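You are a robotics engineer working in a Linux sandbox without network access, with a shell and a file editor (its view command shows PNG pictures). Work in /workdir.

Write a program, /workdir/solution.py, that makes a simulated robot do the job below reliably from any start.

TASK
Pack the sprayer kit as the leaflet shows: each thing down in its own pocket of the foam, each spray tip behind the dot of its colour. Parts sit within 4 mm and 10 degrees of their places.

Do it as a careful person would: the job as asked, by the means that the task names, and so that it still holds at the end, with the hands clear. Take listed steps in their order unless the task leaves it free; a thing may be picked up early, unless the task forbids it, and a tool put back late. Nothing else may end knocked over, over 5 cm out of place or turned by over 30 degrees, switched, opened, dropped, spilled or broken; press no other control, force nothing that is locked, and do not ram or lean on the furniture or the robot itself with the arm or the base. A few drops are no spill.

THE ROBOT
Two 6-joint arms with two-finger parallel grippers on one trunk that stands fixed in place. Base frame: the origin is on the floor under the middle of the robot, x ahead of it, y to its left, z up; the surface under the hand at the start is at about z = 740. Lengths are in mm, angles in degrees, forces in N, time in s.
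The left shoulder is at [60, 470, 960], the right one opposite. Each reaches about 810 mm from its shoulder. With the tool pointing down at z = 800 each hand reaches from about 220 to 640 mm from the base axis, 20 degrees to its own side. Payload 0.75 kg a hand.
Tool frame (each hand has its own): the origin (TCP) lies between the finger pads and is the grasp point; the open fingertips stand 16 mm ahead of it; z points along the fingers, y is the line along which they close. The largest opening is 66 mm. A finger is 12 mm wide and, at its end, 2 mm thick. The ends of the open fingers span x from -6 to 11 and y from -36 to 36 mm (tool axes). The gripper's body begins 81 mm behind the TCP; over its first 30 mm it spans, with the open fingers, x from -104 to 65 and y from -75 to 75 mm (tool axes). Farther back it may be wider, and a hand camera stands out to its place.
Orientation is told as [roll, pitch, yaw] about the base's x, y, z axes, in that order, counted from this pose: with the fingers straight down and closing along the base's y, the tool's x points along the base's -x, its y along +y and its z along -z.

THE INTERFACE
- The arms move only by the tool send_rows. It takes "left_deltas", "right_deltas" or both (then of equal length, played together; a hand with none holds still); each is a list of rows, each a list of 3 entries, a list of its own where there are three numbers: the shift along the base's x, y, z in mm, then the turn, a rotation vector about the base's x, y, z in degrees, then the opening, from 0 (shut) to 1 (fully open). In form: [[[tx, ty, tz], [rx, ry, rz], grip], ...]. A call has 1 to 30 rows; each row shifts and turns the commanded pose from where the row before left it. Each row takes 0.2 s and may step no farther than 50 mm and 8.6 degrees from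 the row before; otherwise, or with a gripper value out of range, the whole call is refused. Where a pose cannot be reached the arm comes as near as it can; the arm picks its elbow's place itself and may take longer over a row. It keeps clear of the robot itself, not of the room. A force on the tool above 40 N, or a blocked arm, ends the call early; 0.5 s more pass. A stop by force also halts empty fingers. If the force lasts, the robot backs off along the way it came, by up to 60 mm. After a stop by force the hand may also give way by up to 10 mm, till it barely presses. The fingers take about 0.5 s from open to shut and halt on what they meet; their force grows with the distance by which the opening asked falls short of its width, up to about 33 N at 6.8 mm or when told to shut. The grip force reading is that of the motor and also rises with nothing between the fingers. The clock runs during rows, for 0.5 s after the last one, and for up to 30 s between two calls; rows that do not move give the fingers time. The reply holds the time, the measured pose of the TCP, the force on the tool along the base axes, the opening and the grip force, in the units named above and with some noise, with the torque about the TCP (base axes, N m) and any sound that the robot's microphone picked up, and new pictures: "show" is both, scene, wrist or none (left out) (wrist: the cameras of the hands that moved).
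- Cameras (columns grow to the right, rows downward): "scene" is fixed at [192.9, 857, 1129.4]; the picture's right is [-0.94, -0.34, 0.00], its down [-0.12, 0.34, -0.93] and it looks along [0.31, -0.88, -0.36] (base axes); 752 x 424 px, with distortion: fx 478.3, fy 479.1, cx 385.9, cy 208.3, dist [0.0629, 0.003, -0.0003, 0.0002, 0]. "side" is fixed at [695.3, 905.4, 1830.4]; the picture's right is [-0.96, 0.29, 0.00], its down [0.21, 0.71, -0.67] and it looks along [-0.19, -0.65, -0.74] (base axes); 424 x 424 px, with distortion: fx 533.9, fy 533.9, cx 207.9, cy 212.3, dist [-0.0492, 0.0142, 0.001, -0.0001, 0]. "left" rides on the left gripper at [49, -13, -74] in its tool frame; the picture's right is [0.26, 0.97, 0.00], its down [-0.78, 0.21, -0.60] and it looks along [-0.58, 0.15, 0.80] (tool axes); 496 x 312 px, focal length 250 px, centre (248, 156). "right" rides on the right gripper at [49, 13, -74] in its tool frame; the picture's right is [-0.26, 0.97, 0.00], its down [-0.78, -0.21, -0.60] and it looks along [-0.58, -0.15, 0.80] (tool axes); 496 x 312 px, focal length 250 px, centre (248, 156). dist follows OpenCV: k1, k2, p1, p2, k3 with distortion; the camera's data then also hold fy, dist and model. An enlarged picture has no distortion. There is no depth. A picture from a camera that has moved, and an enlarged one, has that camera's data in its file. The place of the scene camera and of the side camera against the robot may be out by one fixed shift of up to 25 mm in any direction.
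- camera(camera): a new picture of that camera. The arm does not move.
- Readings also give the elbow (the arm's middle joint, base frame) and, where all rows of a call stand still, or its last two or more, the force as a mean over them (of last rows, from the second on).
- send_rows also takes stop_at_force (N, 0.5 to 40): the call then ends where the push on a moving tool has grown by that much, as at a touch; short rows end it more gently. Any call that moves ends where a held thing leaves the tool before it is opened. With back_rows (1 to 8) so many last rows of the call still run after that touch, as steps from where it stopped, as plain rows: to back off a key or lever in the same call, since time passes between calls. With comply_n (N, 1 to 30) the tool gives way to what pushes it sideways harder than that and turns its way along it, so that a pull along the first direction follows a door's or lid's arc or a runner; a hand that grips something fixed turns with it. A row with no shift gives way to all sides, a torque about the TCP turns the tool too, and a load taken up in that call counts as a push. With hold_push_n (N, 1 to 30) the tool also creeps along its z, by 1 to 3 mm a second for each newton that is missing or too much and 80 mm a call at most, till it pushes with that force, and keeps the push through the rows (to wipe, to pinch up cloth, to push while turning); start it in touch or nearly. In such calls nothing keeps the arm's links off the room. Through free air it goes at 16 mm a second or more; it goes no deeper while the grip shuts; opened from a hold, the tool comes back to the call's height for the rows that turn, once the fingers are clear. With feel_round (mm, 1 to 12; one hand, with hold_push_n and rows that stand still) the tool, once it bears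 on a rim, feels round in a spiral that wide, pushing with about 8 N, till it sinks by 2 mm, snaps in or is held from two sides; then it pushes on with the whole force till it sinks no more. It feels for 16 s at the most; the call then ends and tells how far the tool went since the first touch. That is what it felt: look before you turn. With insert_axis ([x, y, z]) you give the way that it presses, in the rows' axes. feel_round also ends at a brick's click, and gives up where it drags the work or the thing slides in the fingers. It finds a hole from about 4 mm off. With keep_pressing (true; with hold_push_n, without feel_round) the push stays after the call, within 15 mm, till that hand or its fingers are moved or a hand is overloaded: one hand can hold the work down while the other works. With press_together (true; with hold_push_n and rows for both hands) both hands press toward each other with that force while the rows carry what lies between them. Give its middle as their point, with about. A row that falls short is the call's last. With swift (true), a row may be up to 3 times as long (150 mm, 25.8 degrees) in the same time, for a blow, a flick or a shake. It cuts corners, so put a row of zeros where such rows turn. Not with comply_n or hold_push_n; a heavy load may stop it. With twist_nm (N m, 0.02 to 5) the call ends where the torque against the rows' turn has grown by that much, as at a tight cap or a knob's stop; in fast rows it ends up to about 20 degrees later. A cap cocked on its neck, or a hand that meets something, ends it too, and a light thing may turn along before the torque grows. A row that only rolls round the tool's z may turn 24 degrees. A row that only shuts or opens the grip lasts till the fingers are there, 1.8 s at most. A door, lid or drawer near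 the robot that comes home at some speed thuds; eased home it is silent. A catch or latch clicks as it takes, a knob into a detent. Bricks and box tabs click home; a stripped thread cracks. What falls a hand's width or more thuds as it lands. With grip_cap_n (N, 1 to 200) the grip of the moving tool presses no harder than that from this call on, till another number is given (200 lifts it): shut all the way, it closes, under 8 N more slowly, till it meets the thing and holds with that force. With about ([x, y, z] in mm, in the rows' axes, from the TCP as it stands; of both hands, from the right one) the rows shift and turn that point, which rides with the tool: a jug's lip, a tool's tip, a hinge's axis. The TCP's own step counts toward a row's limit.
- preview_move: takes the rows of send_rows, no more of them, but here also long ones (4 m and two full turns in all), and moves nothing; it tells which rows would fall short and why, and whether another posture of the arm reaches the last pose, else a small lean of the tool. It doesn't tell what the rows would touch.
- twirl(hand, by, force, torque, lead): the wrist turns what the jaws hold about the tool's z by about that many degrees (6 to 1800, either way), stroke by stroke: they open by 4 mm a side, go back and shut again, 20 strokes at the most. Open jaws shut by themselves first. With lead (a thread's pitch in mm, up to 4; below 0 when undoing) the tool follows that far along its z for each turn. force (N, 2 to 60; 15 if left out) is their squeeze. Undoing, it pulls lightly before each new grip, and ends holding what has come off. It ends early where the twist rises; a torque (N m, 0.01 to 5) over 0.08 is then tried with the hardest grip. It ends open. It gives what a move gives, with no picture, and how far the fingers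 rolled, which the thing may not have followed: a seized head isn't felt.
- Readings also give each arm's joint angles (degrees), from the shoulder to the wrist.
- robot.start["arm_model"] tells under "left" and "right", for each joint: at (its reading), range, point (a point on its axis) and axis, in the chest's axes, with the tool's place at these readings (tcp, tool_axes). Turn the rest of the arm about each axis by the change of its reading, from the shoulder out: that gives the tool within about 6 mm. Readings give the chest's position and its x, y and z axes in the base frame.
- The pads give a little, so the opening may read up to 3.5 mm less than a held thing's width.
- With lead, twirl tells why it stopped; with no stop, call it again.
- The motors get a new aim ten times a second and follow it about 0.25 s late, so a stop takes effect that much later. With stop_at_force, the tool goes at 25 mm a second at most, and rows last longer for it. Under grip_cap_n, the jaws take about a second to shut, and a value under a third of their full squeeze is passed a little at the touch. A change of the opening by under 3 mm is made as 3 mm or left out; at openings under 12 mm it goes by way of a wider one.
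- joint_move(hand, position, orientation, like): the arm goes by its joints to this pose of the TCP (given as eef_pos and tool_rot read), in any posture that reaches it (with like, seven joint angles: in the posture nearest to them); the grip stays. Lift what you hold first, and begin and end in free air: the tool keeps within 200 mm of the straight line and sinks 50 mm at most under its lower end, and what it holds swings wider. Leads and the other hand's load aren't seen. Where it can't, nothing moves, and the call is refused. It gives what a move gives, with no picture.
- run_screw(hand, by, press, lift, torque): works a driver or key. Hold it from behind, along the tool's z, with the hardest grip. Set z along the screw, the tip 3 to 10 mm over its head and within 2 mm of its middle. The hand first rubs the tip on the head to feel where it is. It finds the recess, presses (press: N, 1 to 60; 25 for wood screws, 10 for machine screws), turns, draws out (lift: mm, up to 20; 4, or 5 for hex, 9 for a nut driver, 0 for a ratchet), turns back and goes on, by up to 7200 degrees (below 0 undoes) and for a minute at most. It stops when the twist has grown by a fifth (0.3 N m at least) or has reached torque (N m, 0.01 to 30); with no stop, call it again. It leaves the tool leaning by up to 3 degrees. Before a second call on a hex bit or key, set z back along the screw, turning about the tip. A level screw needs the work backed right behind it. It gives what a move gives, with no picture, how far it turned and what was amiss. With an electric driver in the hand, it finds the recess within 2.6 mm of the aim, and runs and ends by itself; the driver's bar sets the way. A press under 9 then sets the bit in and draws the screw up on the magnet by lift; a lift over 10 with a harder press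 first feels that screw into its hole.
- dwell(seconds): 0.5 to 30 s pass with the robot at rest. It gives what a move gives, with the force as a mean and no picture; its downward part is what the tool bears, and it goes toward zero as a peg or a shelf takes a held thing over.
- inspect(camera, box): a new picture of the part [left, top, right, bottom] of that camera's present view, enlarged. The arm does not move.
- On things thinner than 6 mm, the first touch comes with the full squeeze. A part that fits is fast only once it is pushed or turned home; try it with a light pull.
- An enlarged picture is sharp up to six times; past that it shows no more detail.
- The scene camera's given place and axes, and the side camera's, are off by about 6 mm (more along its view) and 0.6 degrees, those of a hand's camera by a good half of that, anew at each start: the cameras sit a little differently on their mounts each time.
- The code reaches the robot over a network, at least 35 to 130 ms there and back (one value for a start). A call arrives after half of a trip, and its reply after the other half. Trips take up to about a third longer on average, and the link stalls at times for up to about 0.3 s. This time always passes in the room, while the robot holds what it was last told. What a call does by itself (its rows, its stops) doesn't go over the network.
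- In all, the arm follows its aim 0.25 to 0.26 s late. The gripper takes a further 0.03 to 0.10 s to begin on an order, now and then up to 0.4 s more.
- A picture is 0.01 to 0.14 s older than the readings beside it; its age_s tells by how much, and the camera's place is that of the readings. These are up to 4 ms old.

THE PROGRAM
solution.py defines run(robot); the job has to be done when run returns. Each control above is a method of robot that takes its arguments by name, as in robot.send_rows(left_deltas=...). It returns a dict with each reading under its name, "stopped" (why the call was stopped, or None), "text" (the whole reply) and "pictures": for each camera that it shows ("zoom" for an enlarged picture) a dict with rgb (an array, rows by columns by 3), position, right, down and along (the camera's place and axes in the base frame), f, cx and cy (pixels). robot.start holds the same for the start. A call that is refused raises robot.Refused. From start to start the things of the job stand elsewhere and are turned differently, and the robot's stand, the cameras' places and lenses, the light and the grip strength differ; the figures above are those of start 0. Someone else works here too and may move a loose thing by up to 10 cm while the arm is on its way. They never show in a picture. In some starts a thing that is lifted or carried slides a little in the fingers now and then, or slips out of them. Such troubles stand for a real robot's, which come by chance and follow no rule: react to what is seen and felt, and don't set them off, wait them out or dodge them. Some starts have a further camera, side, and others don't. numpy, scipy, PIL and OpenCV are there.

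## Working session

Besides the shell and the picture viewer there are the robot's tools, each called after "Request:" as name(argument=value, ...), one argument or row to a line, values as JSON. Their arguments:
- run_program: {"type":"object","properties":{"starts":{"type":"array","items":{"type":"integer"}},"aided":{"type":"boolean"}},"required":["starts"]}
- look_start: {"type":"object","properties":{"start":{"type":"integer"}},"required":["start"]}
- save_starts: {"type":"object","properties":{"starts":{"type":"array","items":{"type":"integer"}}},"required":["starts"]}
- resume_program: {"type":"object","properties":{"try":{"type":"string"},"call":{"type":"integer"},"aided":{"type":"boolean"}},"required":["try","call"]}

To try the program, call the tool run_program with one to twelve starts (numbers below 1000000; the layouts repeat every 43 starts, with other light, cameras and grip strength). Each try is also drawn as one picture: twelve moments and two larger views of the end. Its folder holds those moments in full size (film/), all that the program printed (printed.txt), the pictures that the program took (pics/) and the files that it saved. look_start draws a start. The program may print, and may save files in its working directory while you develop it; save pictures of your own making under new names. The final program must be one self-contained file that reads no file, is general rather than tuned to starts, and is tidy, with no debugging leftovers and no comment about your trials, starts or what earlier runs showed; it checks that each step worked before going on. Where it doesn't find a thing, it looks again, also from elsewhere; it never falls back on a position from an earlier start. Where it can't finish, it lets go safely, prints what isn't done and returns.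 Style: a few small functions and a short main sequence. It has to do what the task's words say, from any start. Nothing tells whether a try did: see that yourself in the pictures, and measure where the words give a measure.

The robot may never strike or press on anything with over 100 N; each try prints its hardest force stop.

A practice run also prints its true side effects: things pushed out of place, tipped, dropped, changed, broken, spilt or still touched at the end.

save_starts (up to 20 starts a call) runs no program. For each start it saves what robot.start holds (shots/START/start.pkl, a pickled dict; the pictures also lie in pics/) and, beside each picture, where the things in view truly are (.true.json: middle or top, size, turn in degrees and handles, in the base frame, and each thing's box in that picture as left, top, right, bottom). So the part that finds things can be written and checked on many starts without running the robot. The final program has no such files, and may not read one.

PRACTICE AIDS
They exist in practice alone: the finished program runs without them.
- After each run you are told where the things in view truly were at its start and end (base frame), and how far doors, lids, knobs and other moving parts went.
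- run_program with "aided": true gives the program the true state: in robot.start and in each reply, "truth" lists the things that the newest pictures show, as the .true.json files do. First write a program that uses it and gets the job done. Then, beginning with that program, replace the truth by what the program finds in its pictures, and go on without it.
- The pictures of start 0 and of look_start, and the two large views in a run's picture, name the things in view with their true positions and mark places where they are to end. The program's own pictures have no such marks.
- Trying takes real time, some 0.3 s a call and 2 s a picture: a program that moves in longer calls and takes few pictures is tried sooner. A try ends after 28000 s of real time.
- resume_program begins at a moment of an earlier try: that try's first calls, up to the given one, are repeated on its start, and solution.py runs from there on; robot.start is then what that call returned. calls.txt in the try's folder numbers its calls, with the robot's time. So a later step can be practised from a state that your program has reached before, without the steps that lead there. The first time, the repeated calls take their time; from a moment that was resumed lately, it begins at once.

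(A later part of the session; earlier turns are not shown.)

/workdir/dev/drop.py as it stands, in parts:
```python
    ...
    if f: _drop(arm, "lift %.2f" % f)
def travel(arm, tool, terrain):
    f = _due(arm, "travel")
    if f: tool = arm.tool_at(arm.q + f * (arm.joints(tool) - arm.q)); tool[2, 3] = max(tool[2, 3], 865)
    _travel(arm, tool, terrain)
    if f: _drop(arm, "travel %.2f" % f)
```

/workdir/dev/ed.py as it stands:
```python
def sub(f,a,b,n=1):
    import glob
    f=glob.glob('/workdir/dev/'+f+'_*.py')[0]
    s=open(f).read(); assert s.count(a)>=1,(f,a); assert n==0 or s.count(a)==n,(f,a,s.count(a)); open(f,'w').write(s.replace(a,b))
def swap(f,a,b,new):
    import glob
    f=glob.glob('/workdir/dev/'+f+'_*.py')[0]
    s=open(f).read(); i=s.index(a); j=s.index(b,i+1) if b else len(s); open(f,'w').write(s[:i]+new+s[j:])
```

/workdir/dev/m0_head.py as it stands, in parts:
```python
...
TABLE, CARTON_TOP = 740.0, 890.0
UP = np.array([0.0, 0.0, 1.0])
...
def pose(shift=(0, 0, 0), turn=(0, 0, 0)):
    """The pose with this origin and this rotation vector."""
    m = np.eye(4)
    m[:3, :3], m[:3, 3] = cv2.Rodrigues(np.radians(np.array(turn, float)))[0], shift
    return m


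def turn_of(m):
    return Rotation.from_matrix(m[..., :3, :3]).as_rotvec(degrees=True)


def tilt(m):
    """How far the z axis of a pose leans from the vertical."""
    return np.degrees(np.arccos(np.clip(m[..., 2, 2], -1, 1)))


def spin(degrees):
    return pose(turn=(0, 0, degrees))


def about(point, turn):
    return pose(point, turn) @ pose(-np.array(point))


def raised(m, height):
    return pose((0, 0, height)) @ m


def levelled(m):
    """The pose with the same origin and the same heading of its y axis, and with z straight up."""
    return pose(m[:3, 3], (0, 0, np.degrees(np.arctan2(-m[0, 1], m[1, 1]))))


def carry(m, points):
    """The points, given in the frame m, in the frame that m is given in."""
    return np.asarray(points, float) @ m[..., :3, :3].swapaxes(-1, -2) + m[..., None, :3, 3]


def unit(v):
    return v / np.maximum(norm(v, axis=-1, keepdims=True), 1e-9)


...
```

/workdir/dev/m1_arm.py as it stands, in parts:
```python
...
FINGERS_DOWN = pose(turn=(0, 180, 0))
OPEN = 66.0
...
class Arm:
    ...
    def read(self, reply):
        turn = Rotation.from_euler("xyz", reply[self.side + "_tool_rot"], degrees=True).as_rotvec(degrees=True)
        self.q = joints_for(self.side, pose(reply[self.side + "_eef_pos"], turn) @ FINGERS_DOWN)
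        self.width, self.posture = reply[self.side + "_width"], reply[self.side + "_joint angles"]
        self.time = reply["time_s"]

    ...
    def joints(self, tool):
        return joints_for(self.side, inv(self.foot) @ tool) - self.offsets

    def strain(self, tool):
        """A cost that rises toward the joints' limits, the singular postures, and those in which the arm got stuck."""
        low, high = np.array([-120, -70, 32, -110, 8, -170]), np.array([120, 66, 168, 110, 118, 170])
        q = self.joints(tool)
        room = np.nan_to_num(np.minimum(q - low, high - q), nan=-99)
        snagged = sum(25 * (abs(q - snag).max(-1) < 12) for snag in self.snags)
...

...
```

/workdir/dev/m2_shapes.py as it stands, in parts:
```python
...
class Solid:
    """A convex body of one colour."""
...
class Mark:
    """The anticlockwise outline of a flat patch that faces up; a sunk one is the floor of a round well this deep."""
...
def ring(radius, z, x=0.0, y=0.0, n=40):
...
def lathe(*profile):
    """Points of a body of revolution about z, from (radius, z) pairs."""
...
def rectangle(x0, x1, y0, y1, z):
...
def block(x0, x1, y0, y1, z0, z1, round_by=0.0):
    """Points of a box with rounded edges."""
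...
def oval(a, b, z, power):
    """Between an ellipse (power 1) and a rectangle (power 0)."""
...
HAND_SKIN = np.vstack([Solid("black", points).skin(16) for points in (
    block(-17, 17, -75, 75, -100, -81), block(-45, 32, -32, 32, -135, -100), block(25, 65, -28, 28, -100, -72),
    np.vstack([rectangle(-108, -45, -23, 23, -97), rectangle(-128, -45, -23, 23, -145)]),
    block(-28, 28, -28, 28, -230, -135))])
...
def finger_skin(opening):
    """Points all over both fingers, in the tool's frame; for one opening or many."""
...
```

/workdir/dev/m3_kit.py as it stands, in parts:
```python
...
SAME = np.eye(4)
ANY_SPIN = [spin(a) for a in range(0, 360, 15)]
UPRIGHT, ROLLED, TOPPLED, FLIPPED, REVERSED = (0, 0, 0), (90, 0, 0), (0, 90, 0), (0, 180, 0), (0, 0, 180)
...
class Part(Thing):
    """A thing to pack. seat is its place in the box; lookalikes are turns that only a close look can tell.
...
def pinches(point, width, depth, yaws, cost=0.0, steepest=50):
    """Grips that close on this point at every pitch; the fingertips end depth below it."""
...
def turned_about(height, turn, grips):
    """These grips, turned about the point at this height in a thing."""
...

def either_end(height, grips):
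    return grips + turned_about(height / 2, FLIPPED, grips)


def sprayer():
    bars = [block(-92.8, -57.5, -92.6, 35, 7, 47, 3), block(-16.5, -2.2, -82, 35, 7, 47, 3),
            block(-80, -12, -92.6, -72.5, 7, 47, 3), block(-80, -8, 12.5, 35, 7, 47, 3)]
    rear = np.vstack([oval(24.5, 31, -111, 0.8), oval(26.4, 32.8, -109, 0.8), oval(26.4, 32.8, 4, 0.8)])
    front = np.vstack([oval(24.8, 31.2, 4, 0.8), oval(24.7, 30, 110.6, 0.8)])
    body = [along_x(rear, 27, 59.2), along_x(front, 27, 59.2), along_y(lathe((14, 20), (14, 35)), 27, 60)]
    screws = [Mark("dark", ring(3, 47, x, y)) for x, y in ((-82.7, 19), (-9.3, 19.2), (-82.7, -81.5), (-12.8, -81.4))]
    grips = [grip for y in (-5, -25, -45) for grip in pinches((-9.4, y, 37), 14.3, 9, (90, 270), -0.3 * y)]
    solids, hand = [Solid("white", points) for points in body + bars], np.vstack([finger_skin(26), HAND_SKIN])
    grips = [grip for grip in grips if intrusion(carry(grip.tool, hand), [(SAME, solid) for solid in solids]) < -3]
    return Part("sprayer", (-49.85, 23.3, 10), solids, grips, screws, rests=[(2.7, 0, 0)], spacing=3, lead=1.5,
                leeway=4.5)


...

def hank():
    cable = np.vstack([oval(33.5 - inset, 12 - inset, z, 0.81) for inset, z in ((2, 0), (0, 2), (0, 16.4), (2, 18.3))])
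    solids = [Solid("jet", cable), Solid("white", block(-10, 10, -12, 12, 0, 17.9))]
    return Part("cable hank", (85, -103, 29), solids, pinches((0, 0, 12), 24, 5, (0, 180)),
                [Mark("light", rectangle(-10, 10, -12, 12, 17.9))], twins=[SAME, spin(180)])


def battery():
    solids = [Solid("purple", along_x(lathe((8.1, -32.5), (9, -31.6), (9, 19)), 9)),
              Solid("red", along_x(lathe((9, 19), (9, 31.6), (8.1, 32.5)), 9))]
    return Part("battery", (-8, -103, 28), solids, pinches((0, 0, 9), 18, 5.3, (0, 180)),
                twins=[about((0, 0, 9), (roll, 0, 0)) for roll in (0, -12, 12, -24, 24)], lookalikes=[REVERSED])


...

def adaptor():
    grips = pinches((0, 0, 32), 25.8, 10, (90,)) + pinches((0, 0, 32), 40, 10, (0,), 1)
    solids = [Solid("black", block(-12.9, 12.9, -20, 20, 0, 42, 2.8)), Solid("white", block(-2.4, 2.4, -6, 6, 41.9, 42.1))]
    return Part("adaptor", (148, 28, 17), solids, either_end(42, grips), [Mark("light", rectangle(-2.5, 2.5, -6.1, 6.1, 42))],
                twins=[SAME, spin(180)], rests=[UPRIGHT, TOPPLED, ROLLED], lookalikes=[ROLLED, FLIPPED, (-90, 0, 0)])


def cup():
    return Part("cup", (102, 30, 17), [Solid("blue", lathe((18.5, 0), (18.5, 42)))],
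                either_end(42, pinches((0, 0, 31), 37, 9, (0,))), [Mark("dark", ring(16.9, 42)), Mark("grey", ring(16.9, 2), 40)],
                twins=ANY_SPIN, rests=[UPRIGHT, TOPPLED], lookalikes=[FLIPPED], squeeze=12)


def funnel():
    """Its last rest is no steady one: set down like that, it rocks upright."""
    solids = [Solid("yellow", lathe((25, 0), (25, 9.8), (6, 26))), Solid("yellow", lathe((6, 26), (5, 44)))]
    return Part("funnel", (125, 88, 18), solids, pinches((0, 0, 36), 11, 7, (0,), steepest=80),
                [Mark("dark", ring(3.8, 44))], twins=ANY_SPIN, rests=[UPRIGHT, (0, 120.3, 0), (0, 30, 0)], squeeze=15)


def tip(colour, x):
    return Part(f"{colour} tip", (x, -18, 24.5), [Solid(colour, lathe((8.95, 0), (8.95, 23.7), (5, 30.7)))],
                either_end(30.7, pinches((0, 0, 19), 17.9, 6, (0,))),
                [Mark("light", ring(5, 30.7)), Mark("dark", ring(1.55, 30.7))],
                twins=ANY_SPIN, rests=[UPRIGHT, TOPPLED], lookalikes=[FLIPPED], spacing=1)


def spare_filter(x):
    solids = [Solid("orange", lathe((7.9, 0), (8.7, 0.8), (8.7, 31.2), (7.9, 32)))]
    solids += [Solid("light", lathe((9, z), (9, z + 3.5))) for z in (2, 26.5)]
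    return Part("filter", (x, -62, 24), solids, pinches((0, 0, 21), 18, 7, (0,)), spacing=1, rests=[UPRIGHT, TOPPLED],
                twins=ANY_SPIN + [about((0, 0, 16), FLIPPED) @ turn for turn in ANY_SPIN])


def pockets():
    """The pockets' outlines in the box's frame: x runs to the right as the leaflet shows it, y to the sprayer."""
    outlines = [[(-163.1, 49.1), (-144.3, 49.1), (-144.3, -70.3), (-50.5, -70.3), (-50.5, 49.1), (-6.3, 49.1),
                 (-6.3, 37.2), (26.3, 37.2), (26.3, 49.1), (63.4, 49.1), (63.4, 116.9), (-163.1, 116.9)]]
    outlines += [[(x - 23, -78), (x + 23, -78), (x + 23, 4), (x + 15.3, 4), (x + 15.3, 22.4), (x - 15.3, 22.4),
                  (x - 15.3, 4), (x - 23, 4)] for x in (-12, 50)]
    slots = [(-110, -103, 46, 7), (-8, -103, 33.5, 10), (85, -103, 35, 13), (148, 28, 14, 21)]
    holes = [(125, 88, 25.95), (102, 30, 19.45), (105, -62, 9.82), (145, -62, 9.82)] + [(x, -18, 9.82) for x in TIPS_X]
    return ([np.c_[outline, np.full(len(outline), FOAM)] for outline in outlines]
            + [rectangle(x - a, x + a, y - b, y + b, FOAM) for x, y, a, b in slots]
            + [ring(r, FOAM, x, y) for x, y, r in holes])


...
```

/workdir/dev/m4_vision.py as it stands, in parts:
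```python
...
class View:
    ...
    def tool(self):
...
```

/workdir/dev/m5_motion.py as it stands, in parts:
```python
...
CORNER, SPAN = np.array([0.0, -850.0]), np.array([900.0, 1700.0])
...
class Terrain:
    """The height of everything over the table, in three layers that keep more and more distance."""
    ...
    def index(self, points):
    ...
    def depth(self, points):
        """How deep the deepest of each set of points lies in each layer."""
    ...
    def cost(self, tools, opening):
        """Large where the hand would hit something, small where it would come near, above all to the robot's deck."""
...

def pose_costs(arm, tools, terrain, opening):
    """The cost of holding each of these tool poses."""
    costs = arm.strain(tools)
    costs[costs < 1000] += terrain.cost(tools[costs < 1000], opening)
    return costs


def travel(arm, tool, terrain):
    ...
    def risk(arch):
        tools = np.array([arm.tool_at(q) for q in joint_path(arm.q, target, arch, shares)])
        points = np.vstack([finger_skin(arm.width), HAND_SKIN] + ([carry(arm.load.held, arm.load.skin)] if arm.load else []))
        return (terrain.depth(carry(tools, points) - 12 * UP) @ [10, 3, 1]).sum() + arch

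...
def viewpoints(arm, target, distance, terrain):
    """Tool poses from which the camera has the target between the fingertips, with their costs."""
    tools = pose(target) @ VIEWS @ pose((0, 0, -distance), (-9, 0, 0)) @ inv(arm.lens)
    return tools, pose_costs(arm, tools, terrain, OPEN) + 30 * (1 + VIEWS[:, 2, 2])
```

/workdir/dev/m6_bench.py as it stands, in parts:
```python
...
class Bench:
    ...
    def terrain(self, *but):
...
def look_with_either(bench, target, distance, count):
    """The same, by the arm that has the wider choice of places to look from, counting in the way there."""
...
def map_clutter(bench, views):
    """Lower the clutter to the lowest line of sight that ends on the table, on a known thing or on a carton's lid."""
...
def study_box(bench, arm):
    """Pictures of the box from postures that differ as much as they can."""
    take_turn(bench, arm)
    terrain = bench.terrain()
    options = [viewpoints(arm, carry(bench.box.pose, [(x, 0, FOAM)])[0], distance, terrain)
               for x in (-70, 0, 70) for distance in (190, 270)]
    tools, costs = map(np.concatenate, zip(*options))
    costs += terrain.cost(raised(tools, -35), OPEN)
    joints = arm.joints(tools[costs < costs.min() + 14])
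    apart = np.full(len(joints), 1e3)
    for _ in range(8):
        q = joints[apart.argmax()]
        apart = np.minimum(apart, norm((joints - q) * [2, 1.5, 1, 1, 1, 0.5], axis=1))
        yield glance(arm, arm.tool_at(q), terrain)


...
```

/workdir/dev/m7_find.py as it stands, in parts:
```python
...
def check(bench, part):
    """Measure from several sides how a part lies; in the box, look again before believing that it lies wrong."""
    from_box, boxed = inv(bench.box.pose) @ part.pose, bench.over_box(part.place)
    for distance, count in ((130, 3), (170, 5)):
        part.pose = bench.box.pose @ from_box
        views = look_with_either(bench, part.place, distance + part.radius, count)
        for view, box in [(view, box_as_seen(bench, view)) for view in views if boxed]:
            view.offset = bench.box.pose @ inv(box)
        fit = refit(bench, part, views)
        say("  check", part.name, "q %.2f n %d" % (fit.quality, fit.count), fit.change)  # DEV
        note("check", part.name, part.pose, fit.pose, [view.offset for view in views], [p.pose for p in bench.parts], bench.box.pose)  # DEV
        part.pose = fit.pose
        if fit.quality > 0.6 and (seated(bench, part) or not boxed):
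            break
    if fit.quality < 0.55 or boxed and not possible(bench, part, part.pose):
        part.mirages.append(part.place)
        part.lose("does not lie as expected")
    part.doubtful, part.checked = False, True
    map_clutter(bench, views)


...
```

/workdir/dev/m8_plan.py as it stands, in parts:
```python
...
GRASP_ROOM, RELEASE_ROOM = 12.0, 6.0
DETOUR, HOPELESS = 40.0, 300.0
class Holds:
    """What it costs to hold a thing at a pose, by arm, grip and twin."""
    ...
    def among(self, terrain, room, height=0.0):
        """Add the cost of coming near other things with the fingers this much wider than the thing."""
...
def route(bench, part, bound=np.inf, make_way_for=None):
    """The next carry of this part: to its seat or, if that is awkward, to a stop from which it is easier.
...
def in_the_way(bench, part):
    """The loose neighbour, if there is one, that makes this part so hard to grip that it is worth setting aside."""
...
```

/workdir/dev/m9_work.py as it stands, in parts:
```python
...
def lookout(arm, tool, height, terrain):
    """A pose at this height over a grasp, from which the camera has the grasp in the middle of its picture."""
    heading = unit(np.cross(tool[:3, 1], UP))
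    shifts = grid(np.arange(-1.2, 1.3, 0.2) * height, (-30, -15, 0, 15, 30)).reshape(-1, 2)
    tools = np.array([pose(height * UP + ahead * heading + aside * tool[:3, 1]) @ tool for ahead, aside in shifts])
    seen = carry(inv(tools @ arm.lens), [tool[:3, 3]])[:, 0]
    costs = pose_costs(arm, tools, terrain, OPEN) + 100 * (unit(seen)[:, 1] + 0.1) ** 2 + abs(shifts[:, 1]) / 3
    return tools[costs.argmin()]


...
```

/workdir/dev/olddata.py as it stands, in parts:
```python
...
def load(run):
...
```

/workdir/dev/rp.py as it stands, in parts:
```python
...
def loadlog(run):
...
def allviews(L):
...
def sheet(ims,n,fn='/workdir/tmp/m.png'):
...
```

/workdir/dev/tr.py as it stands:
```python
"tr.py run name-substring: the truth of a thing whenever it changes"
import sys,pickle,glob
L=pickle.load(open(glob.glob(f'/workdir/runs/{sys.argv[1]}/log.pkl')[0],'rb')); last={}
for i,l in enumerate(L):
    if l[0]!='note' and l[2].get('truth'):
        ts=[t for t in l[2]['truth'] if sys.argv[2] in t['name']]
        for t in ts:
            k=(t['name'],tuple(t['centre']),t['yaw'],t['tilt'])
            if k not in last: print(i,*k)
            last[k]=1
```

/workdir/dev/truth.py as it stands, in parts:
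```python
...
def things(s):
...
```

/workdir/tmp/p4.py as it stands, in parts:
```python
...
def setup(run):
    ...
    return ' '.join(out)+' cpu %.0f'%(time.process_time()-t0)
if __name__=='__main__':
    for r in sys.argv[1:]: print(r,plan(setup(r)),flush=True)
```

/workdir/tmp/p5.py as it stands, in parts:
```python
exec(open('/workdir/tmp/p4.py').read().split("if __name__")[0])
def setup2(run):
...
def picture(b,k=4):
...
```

```bash
cd /workdir; python3 dev/tr.py 035_start97 adaptor | tail -8; python3 - <<'E'
import pickle
L=pickle.load(open('/workdir/runs/035_start97/log.pkl','rb')); print(len(L))
for i in range(1735,len(L)):
    l=L[i]
    if l[0]=='note':
        if l[1]=='check': print(i,'check',l[2][0])
    elif l[0]!='camera' and i<1800:
        s='left' if 'left_deltas' in l[1] else 'right'
        print(i,l[0],s,len(l[1].get(s+'_deltas',[])),l[2][s+'_eef_pos'],l[2][s+'_tool_rot'],l[2][s+'_joint angles'][3:],l[2][s+'_ft_force'],l[2]['text'][:0],'sound' in l[2]['text'] or 'thud' in l[2]['text'])
E
tail -30 runs/035_start97/say.txt | grep check
```

```text
1352 charging adaptor (526.0, -134.0, 778.0) -92.0 0
1405 charging adaptor (527.0, -133.0, 778.0) -92.0 0
1762 charging adaptor (527.0, -133.0, 779.0) -95.0 3
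1763 charging adaptor (527.0, -133.0, 779.0) -95.0 2
1768 charging adaptor (503.0, -84.0, 834.0) -54.0 41
1769 charging adaptor (503.0, -84.0, 834.0) -54.0 40
1770 charging adaptor (483.0, -86.0, 809.0) -65.0 60
1772 charging adaptor (473.0, -88.0, 804.0) -102.0 102
1790
1736 check funnel
1737 send_rows right 14 [465.8, -145.8, 818.4] [6.4, 22.8, -71.6] [86.9, 28.2, 48.5, 86.2] [16.8, 10.3, -5.3]  False
1739 send_rows right 20 [442.3, -133.1, 854.1] [17.3, -18.1, -9.5] [100.1, -5.7, 30.6, 53.5] [0.4, 0.8, 5.2]  False
1741 send_rows right 18 [467.0, -186.9, 788.4] [48.1, 31.3, 9.3] [71.5, 52.1, 82.0, -0.4] [-18.3, -4.6, 5.9]  False
1746 check grey tip
1747 send_rows right 16 [477.9, -126.7, 850.4] [19.7, 17.8, -6.5] [63.4, 27.3, 74.8, 31.4] [-18.0, -11.6, 1.7]  False
1749 send_rows right 16 [470.9, -86.0, 822.2] [1.6, -4.8, -74.6] [51.6, -5.0, 76.8, 120.4] [-19.9, -19.9, 0.8]  False
1751 send_rows right 17 [500.2, -108.7, 852.4] [-15.5, 16.1, -111.2] [56.5, 23.1, 73.1, 134.4] [2.8, 2.0, 4.9]  False
1756 check green tip
1757 send_rows right 13 [467.9, -84.1, 814.9] [6.8, 22.6, -71.9] [75.7, 25.1, 50.1, 95.7] [18.4, 12.7, -4.9]  False
1759 send_rows right 17 [444.2, -71.3, 858.4] [18.1, -18.4, -10.3] [87.7, -9.0, 36.1, 61.4] [1.8, 3.0, 5.1]  False
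1761 send_rows right 30 [471.6, -105.0, 819.1] [-36.4, 29.0, -150.4] [92.4, 65.1, 41.3, 121.0] [-4.6, -3.1, 10.0]  False
1762 send_rows right 2 [472.7, -103.8, 818.3] [-37.0, 29.0, -151.6] [92.5, 66.3, 40.8, 120.8] [-13.8, -10.9, 28.6]  False
1767 check red tip
1768 send_rows right 20 [432.3, -94.4, 841.3] [10.1, 23.2, -70.7] [89.3, 26.8, 43.4, 94.0] [-10.5, -8.6, 3.0]  False
1770 send_rows right 16 [454.1, -109.5, 814.7] [-37.1, 27.7, -122.9] [76.2, 50.7, 66.2, 114.9] [-13.5, -7.7, 13.0]  False
1772 send_rows right 25 [399.3, -81.9, 841.1] [17.4, -18.0, -9.6] [98.5, -12.6, 30.6, 67.6] [3.0, 2.3, 5.0]  False
1777 check filter
1778 send_rows right 15 [427.7, -139.2, 819.4] [4.1, 23.0, -42.6] [81.3, 26.2, 63.9, 63.6] [-15.7, -8.8, 1.3]  False
1780 send_rows right 21 [434.8, -167.3, 809.1] [-15.6, 62.6, -87.3] [92.1, 69.9, 72.5, 51.6] [5.3, 1.2, 3.0]  False
1782 send_rows right 25 [411.5, -142.8, 849.0] [15.0, -17.7, 20.9] [105.1, 16.6, 32.4, 3.6] [4.0, 2.4, 6.5]  False
1787 check filter
1788 send_rows left 4 [280.9, 428.8, 1087.9] [4.3, 0.5, 0.2] [108.6, -4.0, 97.2, 13.9] [-5.3, 2.8, -4.1]  False
1789 send_rows right 19 [289.6, -426.0, 1089.3] [-5.1, -1.4, -0.9] [108.0, -5.3, 95.7, 15.8] [10.0, 3.6, 3.8]  False
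  check cup q 0.98 n 421 [-0.5 -0.2 -0.   0.1  0.2  0.5 -0. ]
  check funnel q 1.00 n 67 [-1.   1.  -0.2  2.5  2.  -0.2 -0.4]
  check grey tip q 0.99 n 278 [ 0.2  0.1 -0.1  0.5 -0.3 -0.1  0.1]
  check green tip q 0.92 n 248 [-0.3 -0.2  0.1 -0.4  1.4 -0.2 -0. ]
  check red tip q 0.99 n 297 [-0.1 -0.2  0.  -0.4  0.5 -0.2  0.1]
  check filter q 0.83 n 196 [ 0.2 -0.3  0.2 -0.7 -1.3  0.3  0.3]
  check filter q 0.92 n 253 [-0.1 -0.2  0.  -0.5  0.2  0.2  0. ]
```

```bash
cd /workdir; cat > tmp/q8.py <<'E'
exec(open('/workdir/tmp/p4.py').read().split("if __name__")[0])
for run in sys.argv[1:]:
    L=loadlog(run); b=setup(run); _,V=allviews(L); G=[]
    for i,l in enumerate(L):
        if l[0]=='note' and l[1]=='check':
            n=l[2]; b.box.pose=n[5]
            for p,s in zip(b.parts,n[4]): p.pose=s
            t=b.terrain()
            for v in [v for v in V if v.i<i][-len(n[3]):]:
                P=carry(v.tool,finger_skin(66)); H=carry(v.tool,HAND_SKIN)
                g=lambda P:(P[:,2]-t.layers[tuple(t.index(P).T)][:,1]).min()
                G.append((g(P),g(H),v.i,n[0]))
    a=np.array([g[:2] for g in G]); print(run,len(a),'finger',np.percentile(a[:,0],[0,2,10,50]).round(),'hand',np.percentile(a[:,1],[0,2,10,50]).round(),[(round(g[0]),g[2],g[3]) for g in sorted(G)[:3]])
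E
python3 tmp/q8.py 035_start97 035_start96 031_start61 031_start58 031_start59
```

```text
035_start97 135 finger [-4. -1.  5. 37.] hand [  7.  19.  50. 104.] [(-4, 778, 'adaptor'), (-2, 1347, 'green tip'), (-1, 1771, 'filter')]
035_start96 169 finger [-16.  -6.  10.  38.] hand [10. 25. 41. 98.] [(-16, 1844, 'filter'), (-7, 1631, 'filter'), (-7, 1802, 'grey tip')]
031_start61 120 finger [-4.  2.  5. 35.] hand [10. 14. 34. 92.] [(-4, 1290, 'funnel'), (-3, 1310, 'green tip'), (1, 1342, 'filter')]
031_start58 170 finger [-9.  1.  7. 35.] hand [ 4. 11. 36. 94.] [(-9, 1826, 'brush'), (-2, 1896, 'filter'), (-1, 1866, 'grey tip')]
031_start59 104 finger [-3. -2.  2. 28.] hand [16. 20. 57. 95.] [(-3, 1253, 'red tip'), (-3, 1245, 'green tip'), (-2, 1223, 'funnel')]
```

```bash
cd /workdir; python3 - <<'E'
exec(open('dev/ed.py').read())
swap('m5','def pose_costs','def travel','''def pose_costs(arm, tools, terrain, clearance=0.0):
    """The cost of holding each of these tool poses with open fingers, at least this far over things."""
    costs = arm.strain(tools)
    costs[costs < 1000] += terrain.cost(raised(tools[costs < 1000], -clearance), OPEN)
    return costs


''')
sub('m5','pose_costs(arm, tools, terrain, OPEN) + 30','pose_costs(arm, tools, terrain, 30) + 30')
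sub('m9','pose_costs(arm, tools, terrain, OPEN)','pose_costs(arm, tools, terrain)')
sub('m6','''    costs += terrain.cost(raised(tools, -35), OPEN)
''','')
E
cat > tmp/q9.py <<'E'
exec(open('/workdir/tmp/p4.py').read().split("if __name__")[0])
def glance(arm,tool,terrain): arm.q=arm.joints(tool); return (arm,tool)
def take_turn(*a): pass
for run in sys.argv[1:]:
    b=setup(run)
    for p in b.parts: p.pose=b.box.pose@p.seat
    t=b.terrain()
    for D in (130,145):
        out=[]
        for p in b.parts:
            W=look_with_either(b,p.place,D+p.radius,3); d=[unit((w@a.lens)[:3,3]-p.place) for a,w in W]
            ang=sorted(np.degrees(np.arccos(np.clip(d[i]@d[i-1],-1,1))) for i in range(3))
            P=carry(np.array([w for a,w in W]),finger_skin(66)).reshape(-1,3)
            out.append('%.0f/%.0f:%.0f'%(ang[0],ang[2],(P[:,2]-t.layers[tuple(t.index(P).T)][:,1]).min()))
        print(run[4:],D,' '.join(out))
E
python3 tmp/q9.py 035_start97 031_start59 031_start46
```

```text
start97 130 20/44:84 28/67:46 42/71:33 28/42:34 42/56:31 42/81:30 42/71:34 28/56:35 28/60:31 50/56:30 27/28:29 27/28:35 37/41:30 42/81:32
start97 145 24/44:148 42/56:38 42/71:36 42/81:30 24/41:46 42/81:33 42/71:48 28/60:34 42/81:33 42/81:31 42/56:31 27/37:36 28/42:39 42/71:41
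start59 130 31/56:81 14/24:34 28/67:34 28/56:32 24/42:29 28/60:30 39/42:31 0/14:31 0/31:30 37/50:27 0/0:21 0/7:23 20/28:23 27/54:29
start59 145 31/56:92 24/50:32 42/71:31 28/70:34 28/42:35 24/54:44 28/60:27 14/31:30 17/37:29 31/42:29 14/42:28 28/39:31 24/41:30 42/81:35
start46 130 27/50:77 42/56:30 42/56:47 28/42:36 42/56:41 28/42:53 42/56:33 28/42:30 42/81:35 36/56:24 20/41:27 20/27:29 22/42:32 42/56:41
start46 145 42/71:88 42/81:31 28/42:58 42/56:40 28/42:40 42/84:34 28/42:31 28/42:34 28/42:35 42/56:39 42/56:34 28/42:36 28/42:37 42/56:30
```

```bash
cd /workdir; python3 - <<'E'
exec(open('dev/ed.py').read())
sub('m7','((130, 3), (170, 5))','((148, 3), (180, 5))')
sub('m5','- 12 * UP','- 18 * UP')
E
cat > tmp/q10.py <<'E'
exec(open('/workdir/tmp/p4.py').read().split("if __name__")[0])
def state_at(run,name,k=0):
    L=loadlog(run); b=setup(run)
    n=[l[2] for l in L if l[0]=='note' and l[1]=='check' and l[2][0]==name][k]; b.box.pose=n[5]
    for p,s in zip(b.parts,n[4]):
        p.pose=s
        if s is not None and np.allclose(s,n[1]): part=p
    part.pose=n[2]; return b,part
if __name__=='__main__':
    b,p=state_at(sys.argv[1],sys.argv[2],int(sys.argv[3])); print(p.pose.round(2))
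    t=b.terrain(p); h=Holds(b.arms,p,p.pose); c0=h.costs.copy(); h.among(t,GRASP_ROOM); t0=Terrain(np.full((90,170),TABLE),[])
    for a,g,w in sorted(np.ndindex(c0.shape),key=lambda k:c0[k])[:16]:
        T=h.tools[g,w]; print(a,g,w,p.grips[g].width,'dir',T[:3,2],'y',T[:3,1],'free %.0f total %.0f'%(c0[a,g,w],h.costs[a,g,w]),t.depth(carry(T,finger_skin(p.grips[g].width+12))).round(),t.depth(carry(T,HAND_SKIN)).round(),t0.depth(carry(T,HAND_SKIN)).round())
    print(route(b,p)[0],[q.name for q in [in_the_way(b,p)] if q])
E
python3 tmp/q10.py 035_start92 adaptor 0 | tr -s ' '
```

```text
[[ 0. -0.14 0.99 587.42]
 [ -0. 0.99 0.14 -334.6 ]
 [ -1. -0. -0. 753.08]
 [ 0. 0. 0. 1. ]]
1 64 1 40 dir [ 0.7 0.09 -0.71] y [ 0.14 -0.99 0. ] free 1529 total 1529 [30. 34. 46.] [0. 0. 7.] [0. 0. 0.]
1 82 0 40 dir [ 0.7 0.09 -0.71] y [-0.14 0.99 -0. ] free 1529 total 1529 [32. 34. 47.] [ 0. 3. 17.] [0. 0. 0.]
1 65 1 40 dir [ 0.76 0.1 -0.64] y [ 0.14 -0.99 0. ] free 1539 total 1539 [32. 35. 46.] [10. 10. 20.] [ 2. 2. 12.]
1 81 0 40 dir [ 0.76 0.1 -0.64] y [-0.14 0.99 -0. ] free 1539 total 1539 [33. 35. 47.] [ 0. 12. 26.] [0. 0. 0.]
1 66 1 40 dir [ 0.81 0.11 -0.57] y [ 0.14 -0.99 0. ] free 1543 total 1543 [33. 35. 46.] [23. 23. 33.] [15. 15. 25.]
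1 80 0 40 dir [ 0.81 0.11 -0.57] y [-0.14 0.99 -0. ] free 1545 total 1545 [34. 35. 47.] [ 0. 21. 35.] [0. 0. 4.]
1 67 1 40 dir [ 0.86 0.12 -0.5 ] y [ 0.14 -0.99 0. ] free 1546 total 1546 [34. 36. 47.] [34. 36. 46.] [28. 28. 38.]
1 79 0 40 dir [ 0.86 0.12 -0.5 ] y [-0.14 0.99 -0. ] free 1549 total 1549 [35. 36. 48.] [ 3. 30. 44.] [ 3. 3. 13.]
1 63 1 40 dir [ 0.64 0.08 -0.77] y [ 0.14 -0.99 0. ] free 2015 total 2015 [29. 33. 49.] [0. 0. 0.] [0. 0. 0.]
1 83 0 40 dir [ 0.64 0.08 -0.77] y [-0.14 0.99 -0. ] free 2015 total 2015 [31. 33. 49.] [0. 0. 8.] [0. 0. 0.]
1 43 1 25.8 dir [ 0.8 -0.6 0. ] y [-0. 0. 1.] free 2124 total 2124 [72. 73. 83.] [80. 80. 90.] [62. 62. 72.]
1 61 0 25.8 dir [ 0.8 -0.6 0. ] y [ 0. -0. -1.] free 2124 total 2124 [72. 72. 83.] [80. 80. 90.] [62. 62. 72.]
1 42 1 25.8 dir [ 0.74 -0.67 0. ] y [-0. 0. 1.] free 2125 total 2125 [72. 73. 83.] [80. 80. 90.] [62. 62. 72.]
1 62 0 25.8 dir [ 0.74 -0.67 0. ] y [ 0. -0. -1.] free 2125 total 2125 [72. 73. 83.] [80. 80. 90.] [62. 62. 72.]
1 68 1 40 dir [ 0.9 0.12 -0.42] y [ 0.14 -0.99 0. ] free 2549 total 2549 [36. 37. 47.] [48. 48. 58.] [40. 40. 50.]
1 69 1 40 dir [ 0.93 0.13 -0.34] y [ 0.14 -0.99 0. ] free 2551 total 2551 [37. 37. 47.] [63. 63. 73.] [55. 55. 65.]
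inf []
```

```bash
cd /workdir; python3 - <<'E'
exec(open('dev/ed.py').read())
swap('m3','def either_end','def sprayer','''def either_end(height, grips):
    return grips + turned_about(height / 2, FLIPPED, grips)


def across(height, width, turn=TOPPLED, yaws=(0,), steepest=20):
    """Grips from above for a thing that has fallen over, at what was this height."""
    return turned_about(height, turn, pinches((0, 0, height), width, 5, yaws, steepest=steepest))


''')
swap('m3','def hank','def battery','''def hank():
    """Its last rest is no steady one: set down like that, it falls flat."""
    cable = np.vstack([oval(33.5 - inset, 12 - inset, z, 0.81) for inset, z in ((2, 0), (0, 2), (0, 16.4), (2, 18.3))])
    solids = [Solid("jet", cable), Solid("white", block(-10, 10, -12, 12, 0, 17.9))]
    grips = pinches((0, 0, 12), 24, 5, (0, 180)) + across(9, 18, ROLLED, (0, 180))
    return Part("cable hank", (85, -103, 29), solids, grips, [Mark("light", rectangle(-10, 10, -12, 12, 17.9))],
                twins=[SAME, spin(180)], rests=[UPRIGHT, ROLLED, (40, 0, 0)])


''')
swap('m3','def adaptor','def pockets','''def adaptor():
    solids = [Solid("black", block(-12.9, 12.9, -20, 20, 0, 42, 2.8)),
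              Solid("white", block(-2.4, 2.4, -6, 6, 41.9, 42.1))]
    grips = either_end(42, pinches((0, 0, 32), 25.8, 10, (90,)) + pinches((0, 0, 32), 40, 10, (0,), 1))
    grips += across(21, 40) + across(21, 25.8, ROLLED, (90,))
    return Part("adaptor", (148, 28, 17), solids, grips, [Mark("light", rectangle(-2.5, 2.5, -6.1, 6.1, 42))],
                twins=[SAME, spin(180)], rests=[UPRIGHT, TOPPLED, ROLLED], lookalikes=[ROLLED, FLIPPED, (-90, 0, 0)])


def cup():
    grips = either_end(42, pinches((0, 0, 31), 37, 9, (0,))) + across(21, 37)
    marks = [Mark("dark", ring(16.9, 42)), Mark("grey", ring(16.9, 2), 40)]
    return Part("cup", (102, 30, 17), [Solid("blue", lathe((18.5, 0), (18.5, 42)))], grips, marks,
                twins=ANY_SPIN, rests=[UPRIGHT, TOPPLED], lookalikes=[FLIPPED], squeeze=12)


def funnel():
    """Its last rest is no steady one: set down like that, it rocks upright."""
    solids = [Solid("yellow", lathe((25, 0), (25, 9.8), (6, 26))), Solid("yellow", lathe((6, 26), (5, 44)))]
    grips = pinches((0, 0, 36), 11, 7, (0,), steepest=80) + across(36, 11, steepest=10)
    return Part("funnel", (125, 88, 18), solids, grips, [Mark("dark", ring(3.8, 44))],
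                twins=ANY_SPIN, rests=[UPRIGHT, (0, 120.3, 0), (0, 30, 0)], squeeze=15)


def tip(colour, x):
    solids = [Solid(colour, lathe((8.95, 0), (8.95, 23.7), (5, 30.7)))]
    grips = either_end(30.7, pinches((0, 0, 19), 17.9, 6, (0,))) + across(14, 17.9)
    marks = [Mark("light", ring(5, 30.7)), Mark("dark", ring(1.55, 30.7))]
    return Part(f"{colour} tip", (x, -18, 24.5), solids, grips, marks,
                twins=ANY_SPIN, rests=[UPRIGHT, TOPPLED], lookalikes=[FLIPPED], spacing=1)


def spare_filter(x):
    solids = [Solid("orange", lathe((7.9, 0), (8.7, 0.8), (8.7, 31.2), (7.9, 32)))]
    solids += [Solid("light", lathe((9, z), (9, z + 3.5))) for z in (2, 26.5)]
    return Part("filter", (x, -62, 24), solids, pinches((0, 0, 21), 18, 7, (0,)) + across(16, 18), spacing=1,
                twins=ANY_SPIN + [about((0, 0, 16), FLIPPED) @ turn for turn in ANY_SPIN], rests=[UPRIGHT, TOPPLED])


''')
E
python3 tmp/q10.py 035_start92 adaptor 0 | tr -s ' ' | sed -n '5,7p;$p'; cat > tmp/q11.py <<'E'
exec(open('/workdir/tmp/p4.py').read().split("if __name__")[0])
b=setup('035_start93')
for k,rests in ((3,(1,)),(6,(1,2)),(7,(1,)),(8,(1,)),(9,(1,)),(12,(1,))):
    p=b.parts[k]; home=p.pose
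    for r in rests:
        for yaw in (0,60,130,200,290):
            p.pose=pose((*home[:2,3],TABLE))@spin(yaw)@p.rests[r]; o=''
            for n in range(4):
                c,w,st=route(b,p); o+=' %s%.0f/%.0f'%(w.arm.side[0],w.cost,tilt(w.start@w.grip.tool@FINGERS_DOWN))
                if st is None or w.cost>=HOPELESS: break
                o+='>t%.0f'%tilt(st); p.pose=st if not 20<tilt(st)<60 else pose((*st[:2,3],TABLE))@pose(turn=turn_of(levelled(st)))@p.rests[0]
            print(p.name[:5],r,yaw,o,end=' |')
        print(flush=True)
    p.pose=b.box.pose@p.seat
E
python3 tmp/q11.py; grep -n "cost\|drag\|TROUBLE" runs/035_start93/say.txt | sed -n '3,22p;38,52p' | cut -c1-120
```

```text
1 92 1 40 dir [ 0.34 0.04 -0.94] y [ 0.14 -0.99 0. ] free 1517 total 1517 [16. 16. 38.] [0. 0. 0.] [0. 0. 0.]
1 91 1 40 dir [ 0.26 0.03 -0.97] y [ 0.14 -0.99 0. ] free 1519 total 1519 [11. 15. 38.] [0. 0. 0.] [0. 0. 0.]
1 90 1 40 dir [ 0.17 0.02 -0.98] y [ 0.14 -0.99 0. ] free 1521 total 1521 [ 7. 14. 37.] [0. 0. 0.] [0. 0. 0.]
inf []
cable 1 0  l68/10>t40 l4/25 |cable 1 60  l65/20>t40 l4/25 |cable 1 130  l69/20>t40 l6/20 |cable 1 200  l69/20>t40 l4/25 |cable 1 290  l64/10>t40 l4/25 |
adapt 1 0  r61/20>t90 r18/50 |adapt 1 60  r297/60>t90 r2/20>t90 r15/55 |adapt 1 130  r2666/90 |adapt 1 200  r10/40>t0 r4/25 |adapt 1 290  r2227/90 |
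adapt 2 0  r2145/90 |adapt 2 60  r53/40>t90 r17/55 |adapt 2 130  r5/40>t90 r8/40>t0 r4/25 |adapt 2 200  r2674/90 |adapt 2 290  r9/40>t0 r4/25 |
cup 1 0  r8/21>t90 r8/40 |cup 1 60  r78/48 |cup 1 130  r8/40 |cup 1 200  r13/40 |cup 1 290  r0/0>t90 r6/50 |
funne 1 0  r3131/46 |funne 1 60  r3099/35 |funne 1 130  r10/25>t120 r45/60 |funne 1 200  r11/30>t30 r3/25 |funne 1 290  r12/30>t30 r167/25 |
grey  1 0  r0/5>t90 r13/40 |grey  1 60  r1/15>t90 r13/40 |grey  1 130  r3/20>t90 r13/40 |grey  1 200  r0/10>t90 r13/40 |grey  1 290  r8/45 |
filte 1 0  r17/40 |filte 1 60  r8/40 |filte 1 130  r6/50 |filte 1 200  r13/40>t0 r3/25 |filte 1 290  r6/50 |
26:sprayer left cost 24 total 24 lean 37  None
42:bottle left cost 3 total 3 lean 20  None
47:TROUBLE INJECTED drop of bottle travel 0.95 at [453.  34. 880.] 
59:bottle right cost 267 total 311 lean 45 ('stop', array([ 572. , -367.9,  740. ]), 0) None
62:TROUBLE something is in the way of the right hand 
73:bottle right cost 294 total 338 lean 49 ('stop', array([ 488. , -408.1,  740. ]), 0) None
76:TROUBLE something is in the way of the right hand 
87:bottle right cost 291 total 336 lean 46 ('stop', array([ 598.1, -321.9,  740. ]), 0) None
90:TROUBLE something is in the way of the right hand 
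101:bottle right cost 290 total 335 lean 48 ('stop', array([ 508.1, -452.1,  740. ]), 0) None
104:TROUBLE something is in the way of the right hand 
106:TROUBLE the box is not where it was 
117:TROUBLE the bottle does not lie as expected 
129:bottle left cost 3 total 45 lean 25 ('stop', array([519.9, 295.9, 740. ]), 0) None
137:bottle left cost 3 total 3 lean 25  None
153:bottle left cost 14 total 14 lean 45  None
169:cable hank left cost 7 total 7 lean 30  None
174:TROUBLE INJECTED drop of cable hank travel 0.35 at [439. 217. 864.] 
178:TROUBLE the cable hank does not lie as expected 
182:TROUBLE the cable hank does not lie as expected 
282:cup right cost 12 total 104 lean 42 ('stop', array([ 581. , -402.4,  758.5]), 90) None
291:cup right cost 23 total 23 lean 42  None
315:funnel right cost 3 total 3 lean 25  None
320:TROUBLE INJECTED drop of funnel travel 0.35 at [ 585. -200.  877.] 
323:funnel right cost 6 total 58 lean 40 ('stop', array([ 512.2, -390.6,  752.5]), 30) None
331:funnel right cost 2 total 2 lean 11  None
335:TROUBLE the funnel is not properly between the fingers 
338:funnel right cost 3 total 3 lean 25  None
354:grey tip right cost 3 total 3 lean 25  None
371:green tip right cost 3 total 3 lean 25  None
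388:red tip right cost 3 total 3 lean 25  None
393:TROUBLE INJECTED drop of red tip travel 0.61 at [ 487. -161.  875.] 
407:red tip right cost 2 total 2 lean 9  None
424:filter right cost 3 total 3 lean 25  None
440:filter right cost 3 total 3 lean 30  None
```

```bash
cd /workdir; python3 - <<'E'
exec(open('dev/ed.py').read())
swap('m3','def across','def sprayer','''def across(height, width, turn=TOPPLED, yaw=0, steepest=20):
    """Grips from above for a thing that has fallen over, at what was this height."""
    return turned_about(height, turn, pinches((0, 0, height), width, 5, (yaw, yaw + 180), steepest=steepest))


''')
sub('m3','across(9, 18, ROLLED, (0, 180))','across(9, 18, ROLLED)')
sub('m3','across(21, 25.8, ROLLED, (90,))','across(21, 25.8, ROLLED, 90)')
E
python3 tmp/q10.py 035_start92 adaptor 0 | tr -s ' ' | sed -n '5,7p;$p'; python3 tmp/q11.py | grep "adapt\|funne"; python3 dev/tr.py 035_start93 refill | sed -n '3,40p' | awk '$4 ~ /^\(4[0-9][0-9]/ {print}' | cut -c1-60 | head -12; python3 - <<'E'
import pickle
L=pickle.load(open('/workdir/runs/035_start93/log.pkl','rb')); tag=None
for i,l in enumerate(L):
    if l[0]=='note': tag=(l[1],l[2][0] if isinstance(l[2][0],str) else '')
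    elif l[2].get('stopped'):
        s='left' if 'left_deltas' in l[1] else 'right'; p=[m for m in L[:i] if m[0]=='send_rows' and s+'_deltas' in m[1]][-1][2]
        print(i,tag,s,len(l[1][s+'_deltas']),l[2]['stopped'][:18],p[s+'_eef_pos'],'->',l[2][s+'_eef_pos'],l[2][s+'_tool_rot'],l[2][s+'_ft_force'],[round(a) for a in l[2][s+'_joint angles']])
E
```

```text
1 96 1 40 dir [ 0.09 0.01 -1. ] y [-0.14 0.99 -0. ] free 0 total 584 [ 2. 13. 37.] [24. 24. 36.] [0. 0. 0.]
1 95 1 40 dir [ 0.17 0.02 -0.98] y [-0.14 0.99 -0. ] free 0 total 179 [ 7. 14. 37.] [ 0. 15. 25.] [0. 0. 0.]
1 94 1 40 dir [ 0.26 0.03 -0.97] y [-0.14 0.99 -0. ] free 0 total 239 [11. 15. 38.] [ 0. 0. 18.] [0. 0. 0.]
267.4021899089944 ['cup']
adapt 1 0  r61/20>t90 r18/50 |adapt 1 60  r297/60>t90 r2/20>t90 r15/55 |adapt 1 130  r2666/90 |adapt 1 200  r10/40>t0 r4/25 |adapt 1 290  r2227/90 |
adapt 2 0  r2145/90 |adapt 2 60  r53/40>t90 r17/55 |adapt 2 130  r5/40>t90 r8/40>t0 r4/25 |adapt 2 200  r2674/90 |adapt 2 290  r9/40>t0 r4/25 |
funne 1 0  r3131/46 |funne 1 60  r3099/35 |funne 1 130  r9/25>t120 r45/60 |funne 1 200  r11/30>t30 r3/25 |funne 1 290  r12/30>t30 r167/25 |
231 refill bottle (477.0, 275.0, 762.0) -95.0 0
234 refill bottle (476.0, 277.0, 845.0) -95.0 0
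237 refill bottle (460.0, 30.0, 862.0) -95.0 0
238 refill bottle (455.0, 17.0, 785.0) -94.0 45
289 refill bottle (455.0, 19.0, 787.0) -95.0 43
290 refill bottle (455.0, 20.0, 787.0) -95.0 44
291 refill bottle (455.0, 20.0, 787.0) -95.0 45
294 refill bottle (455.0, 18.0, 792.0) -96.0 23
295 refill bottle (454.0, 17.0, 785.0) -94.0 46
330 refill bottle (454.0, 19.0, 787.0) -94.0 45
331 refill bottle (455.0, 20.0, 787.0) -95.0 46
332 refill bottle (455.0, 19.0, 787.0) -95.0 45
2027 ('find', 'cable hank') right 17 stopped in row 16  [272.6, -429.4, 1086.5] -> [284.9, -513.1, 1033.1] [-1.2, 16.6, -65.5] [-2.4, 3.0, -1.0] [-20, -16, 0, 114, 11, 95, 45]
2043 ('find', 'cable hank') right 23 stopped in row 20  [607.9, -566.1, 1027.1] -> [407.5, -570.4, 1094.0] [10.3, 29.4, -161.0] [-6.2, 2.8, -8.1] [-22, -18, 0, 108, 12, 61, 139]
2172 ('find', 'cable hank') right 11 stopped in row 10  [608.3, -432.9, 1029.5] -> [618.9, -515.0, 1026.5] [6.2, 26.6, -124.9] [-0.2, 1.2, -0.4] [-12, 30, 0, 57, 22, 77, 112]
2174 ('find', 'cable hank') right 18 stopped in row 9 ( [618.9, -515.0, 1026.5] -> [545.2, -497.5, 1059.7] [6.3, 27.1, -108.2] [-18.1, 3.0, -5.4] [-14, 18, 0, 70, 27, 83, 95]
2501 ('close', 'cable hank') right 5 stopped in row 4 ( [389.9, -91.9, 819.0] -> [389.6, -91.2, 819.2] [-0.9, 15.1, 88.8] [-1.3, -0.7, 5.0] [53, 47, 0, 64, -10, 81, -34]
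```

```bash
cd /workdir; cat > tmp/q12.py <<'E'
exec(open('/workdir/tmp/p5.py').read().split("if __name__=='__main__':\n    ims")[0])
ims=[picture(setup('034_start50'))]
run='035_start93'; b=setup(run); L=loadlog(run); _,V=allviews(L); ims.append(picture(b))
for i,l in enumerate(L[:2027]):
    if l[0]=='note' and l[1]=='check':
        n=l[2]; b.box.pose=n[5]
        for p,s in zip(b.parts,n[4]): p.pose=s
        W=[v for v in V if v.i<i][-len(n[3]):]; old=b.clutter.copy(); map_clutter(b,W); d=(old-b.clutter>20)
        if d.sum()>10: print(i,n[0],d.sum(),(np.argwhere(d).mean(0)*10+CORNER).round())
im=picture(b); arm=b.arms[1]
for i in (2027,2043,2172,2174):
    arm.read(L[i][2]); P=carry(arm.tool,HAND_SKIN); print(i,P.min(0).round(),P.max(0).round(),L[i][2]['right_elbow'])
    for p in ((P[:,:2]-CORNER)/10*4): im[int(359-p[0]),int(679-p[1])]=255
ims.append(im); ims.append(cv2.resize(bgr([v for v in V if v.i>2043][0]),(680,360))); sheet(ims,2)
E
python3 tmp/q12.py
```

```text
148 sprayer 56 [767. 229.]
219 sprayer 42 [714.  79.]
276 bottle 85 [731. -32.]
304 bottle 146 [ 756. -184.]
320 bottle 21 [ 735. -120.]
447 bottle 45 [ 765. -161.]
541 bottle 301 [798. 728.]
596 bottle 63 [762. 186.]
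659 bottle 224 [ 565. -441.]
696 cable hank 111 [851. 367.]
707 cable hank 268 [377. 465.]
725 cable hank 37 [ 789. -465.]
737 cable hank 570 [ 477. -665.]
808 cable hank 208 [842. 723.]
839 cable hank 88 [ 210. -547.]
850 cable hank 514 [ 248. -654.]
1029 cable hank 20 [ 128. -602.]
1040 cable hank 27 [ 443. -525.]
1090 battery 68 [825. -81.]
1142 brush 292 [372. 727.]
1204 adaptor 565 [ 792. -687.]
1240 cup 846 [566. -75.]
1260 filter 501 [ 519. -736.]
1310 filter 69 [ 847. -471.]
1351 cup 318 [ 178. -729.]
1469 funnel 255 [ 803. -521.]
1549 funnel 969 [546. 108.]
1677 grey tip 19 [ 569. -477.]
1735 green tip 103 [277. 389.]
1897 filter 17 [391. -13.]
2027 [ 226. -670. 1095.] [ 382. -462. 1263.] [34.0, -460.1, 1265.0]
2043 [ 226. -646. 1120.] [ 434. -493. 1310.] [26.1, -455.8, 1264.0]
2172 [ 491. -669. 1060.] [ 662. -473. 1247.] [257.0, -513.0, 1190.0]
2174 [ 450. -672. 1093.] [ 603. -462. 1280.] [204.9, -505.0, 1227.1]
```

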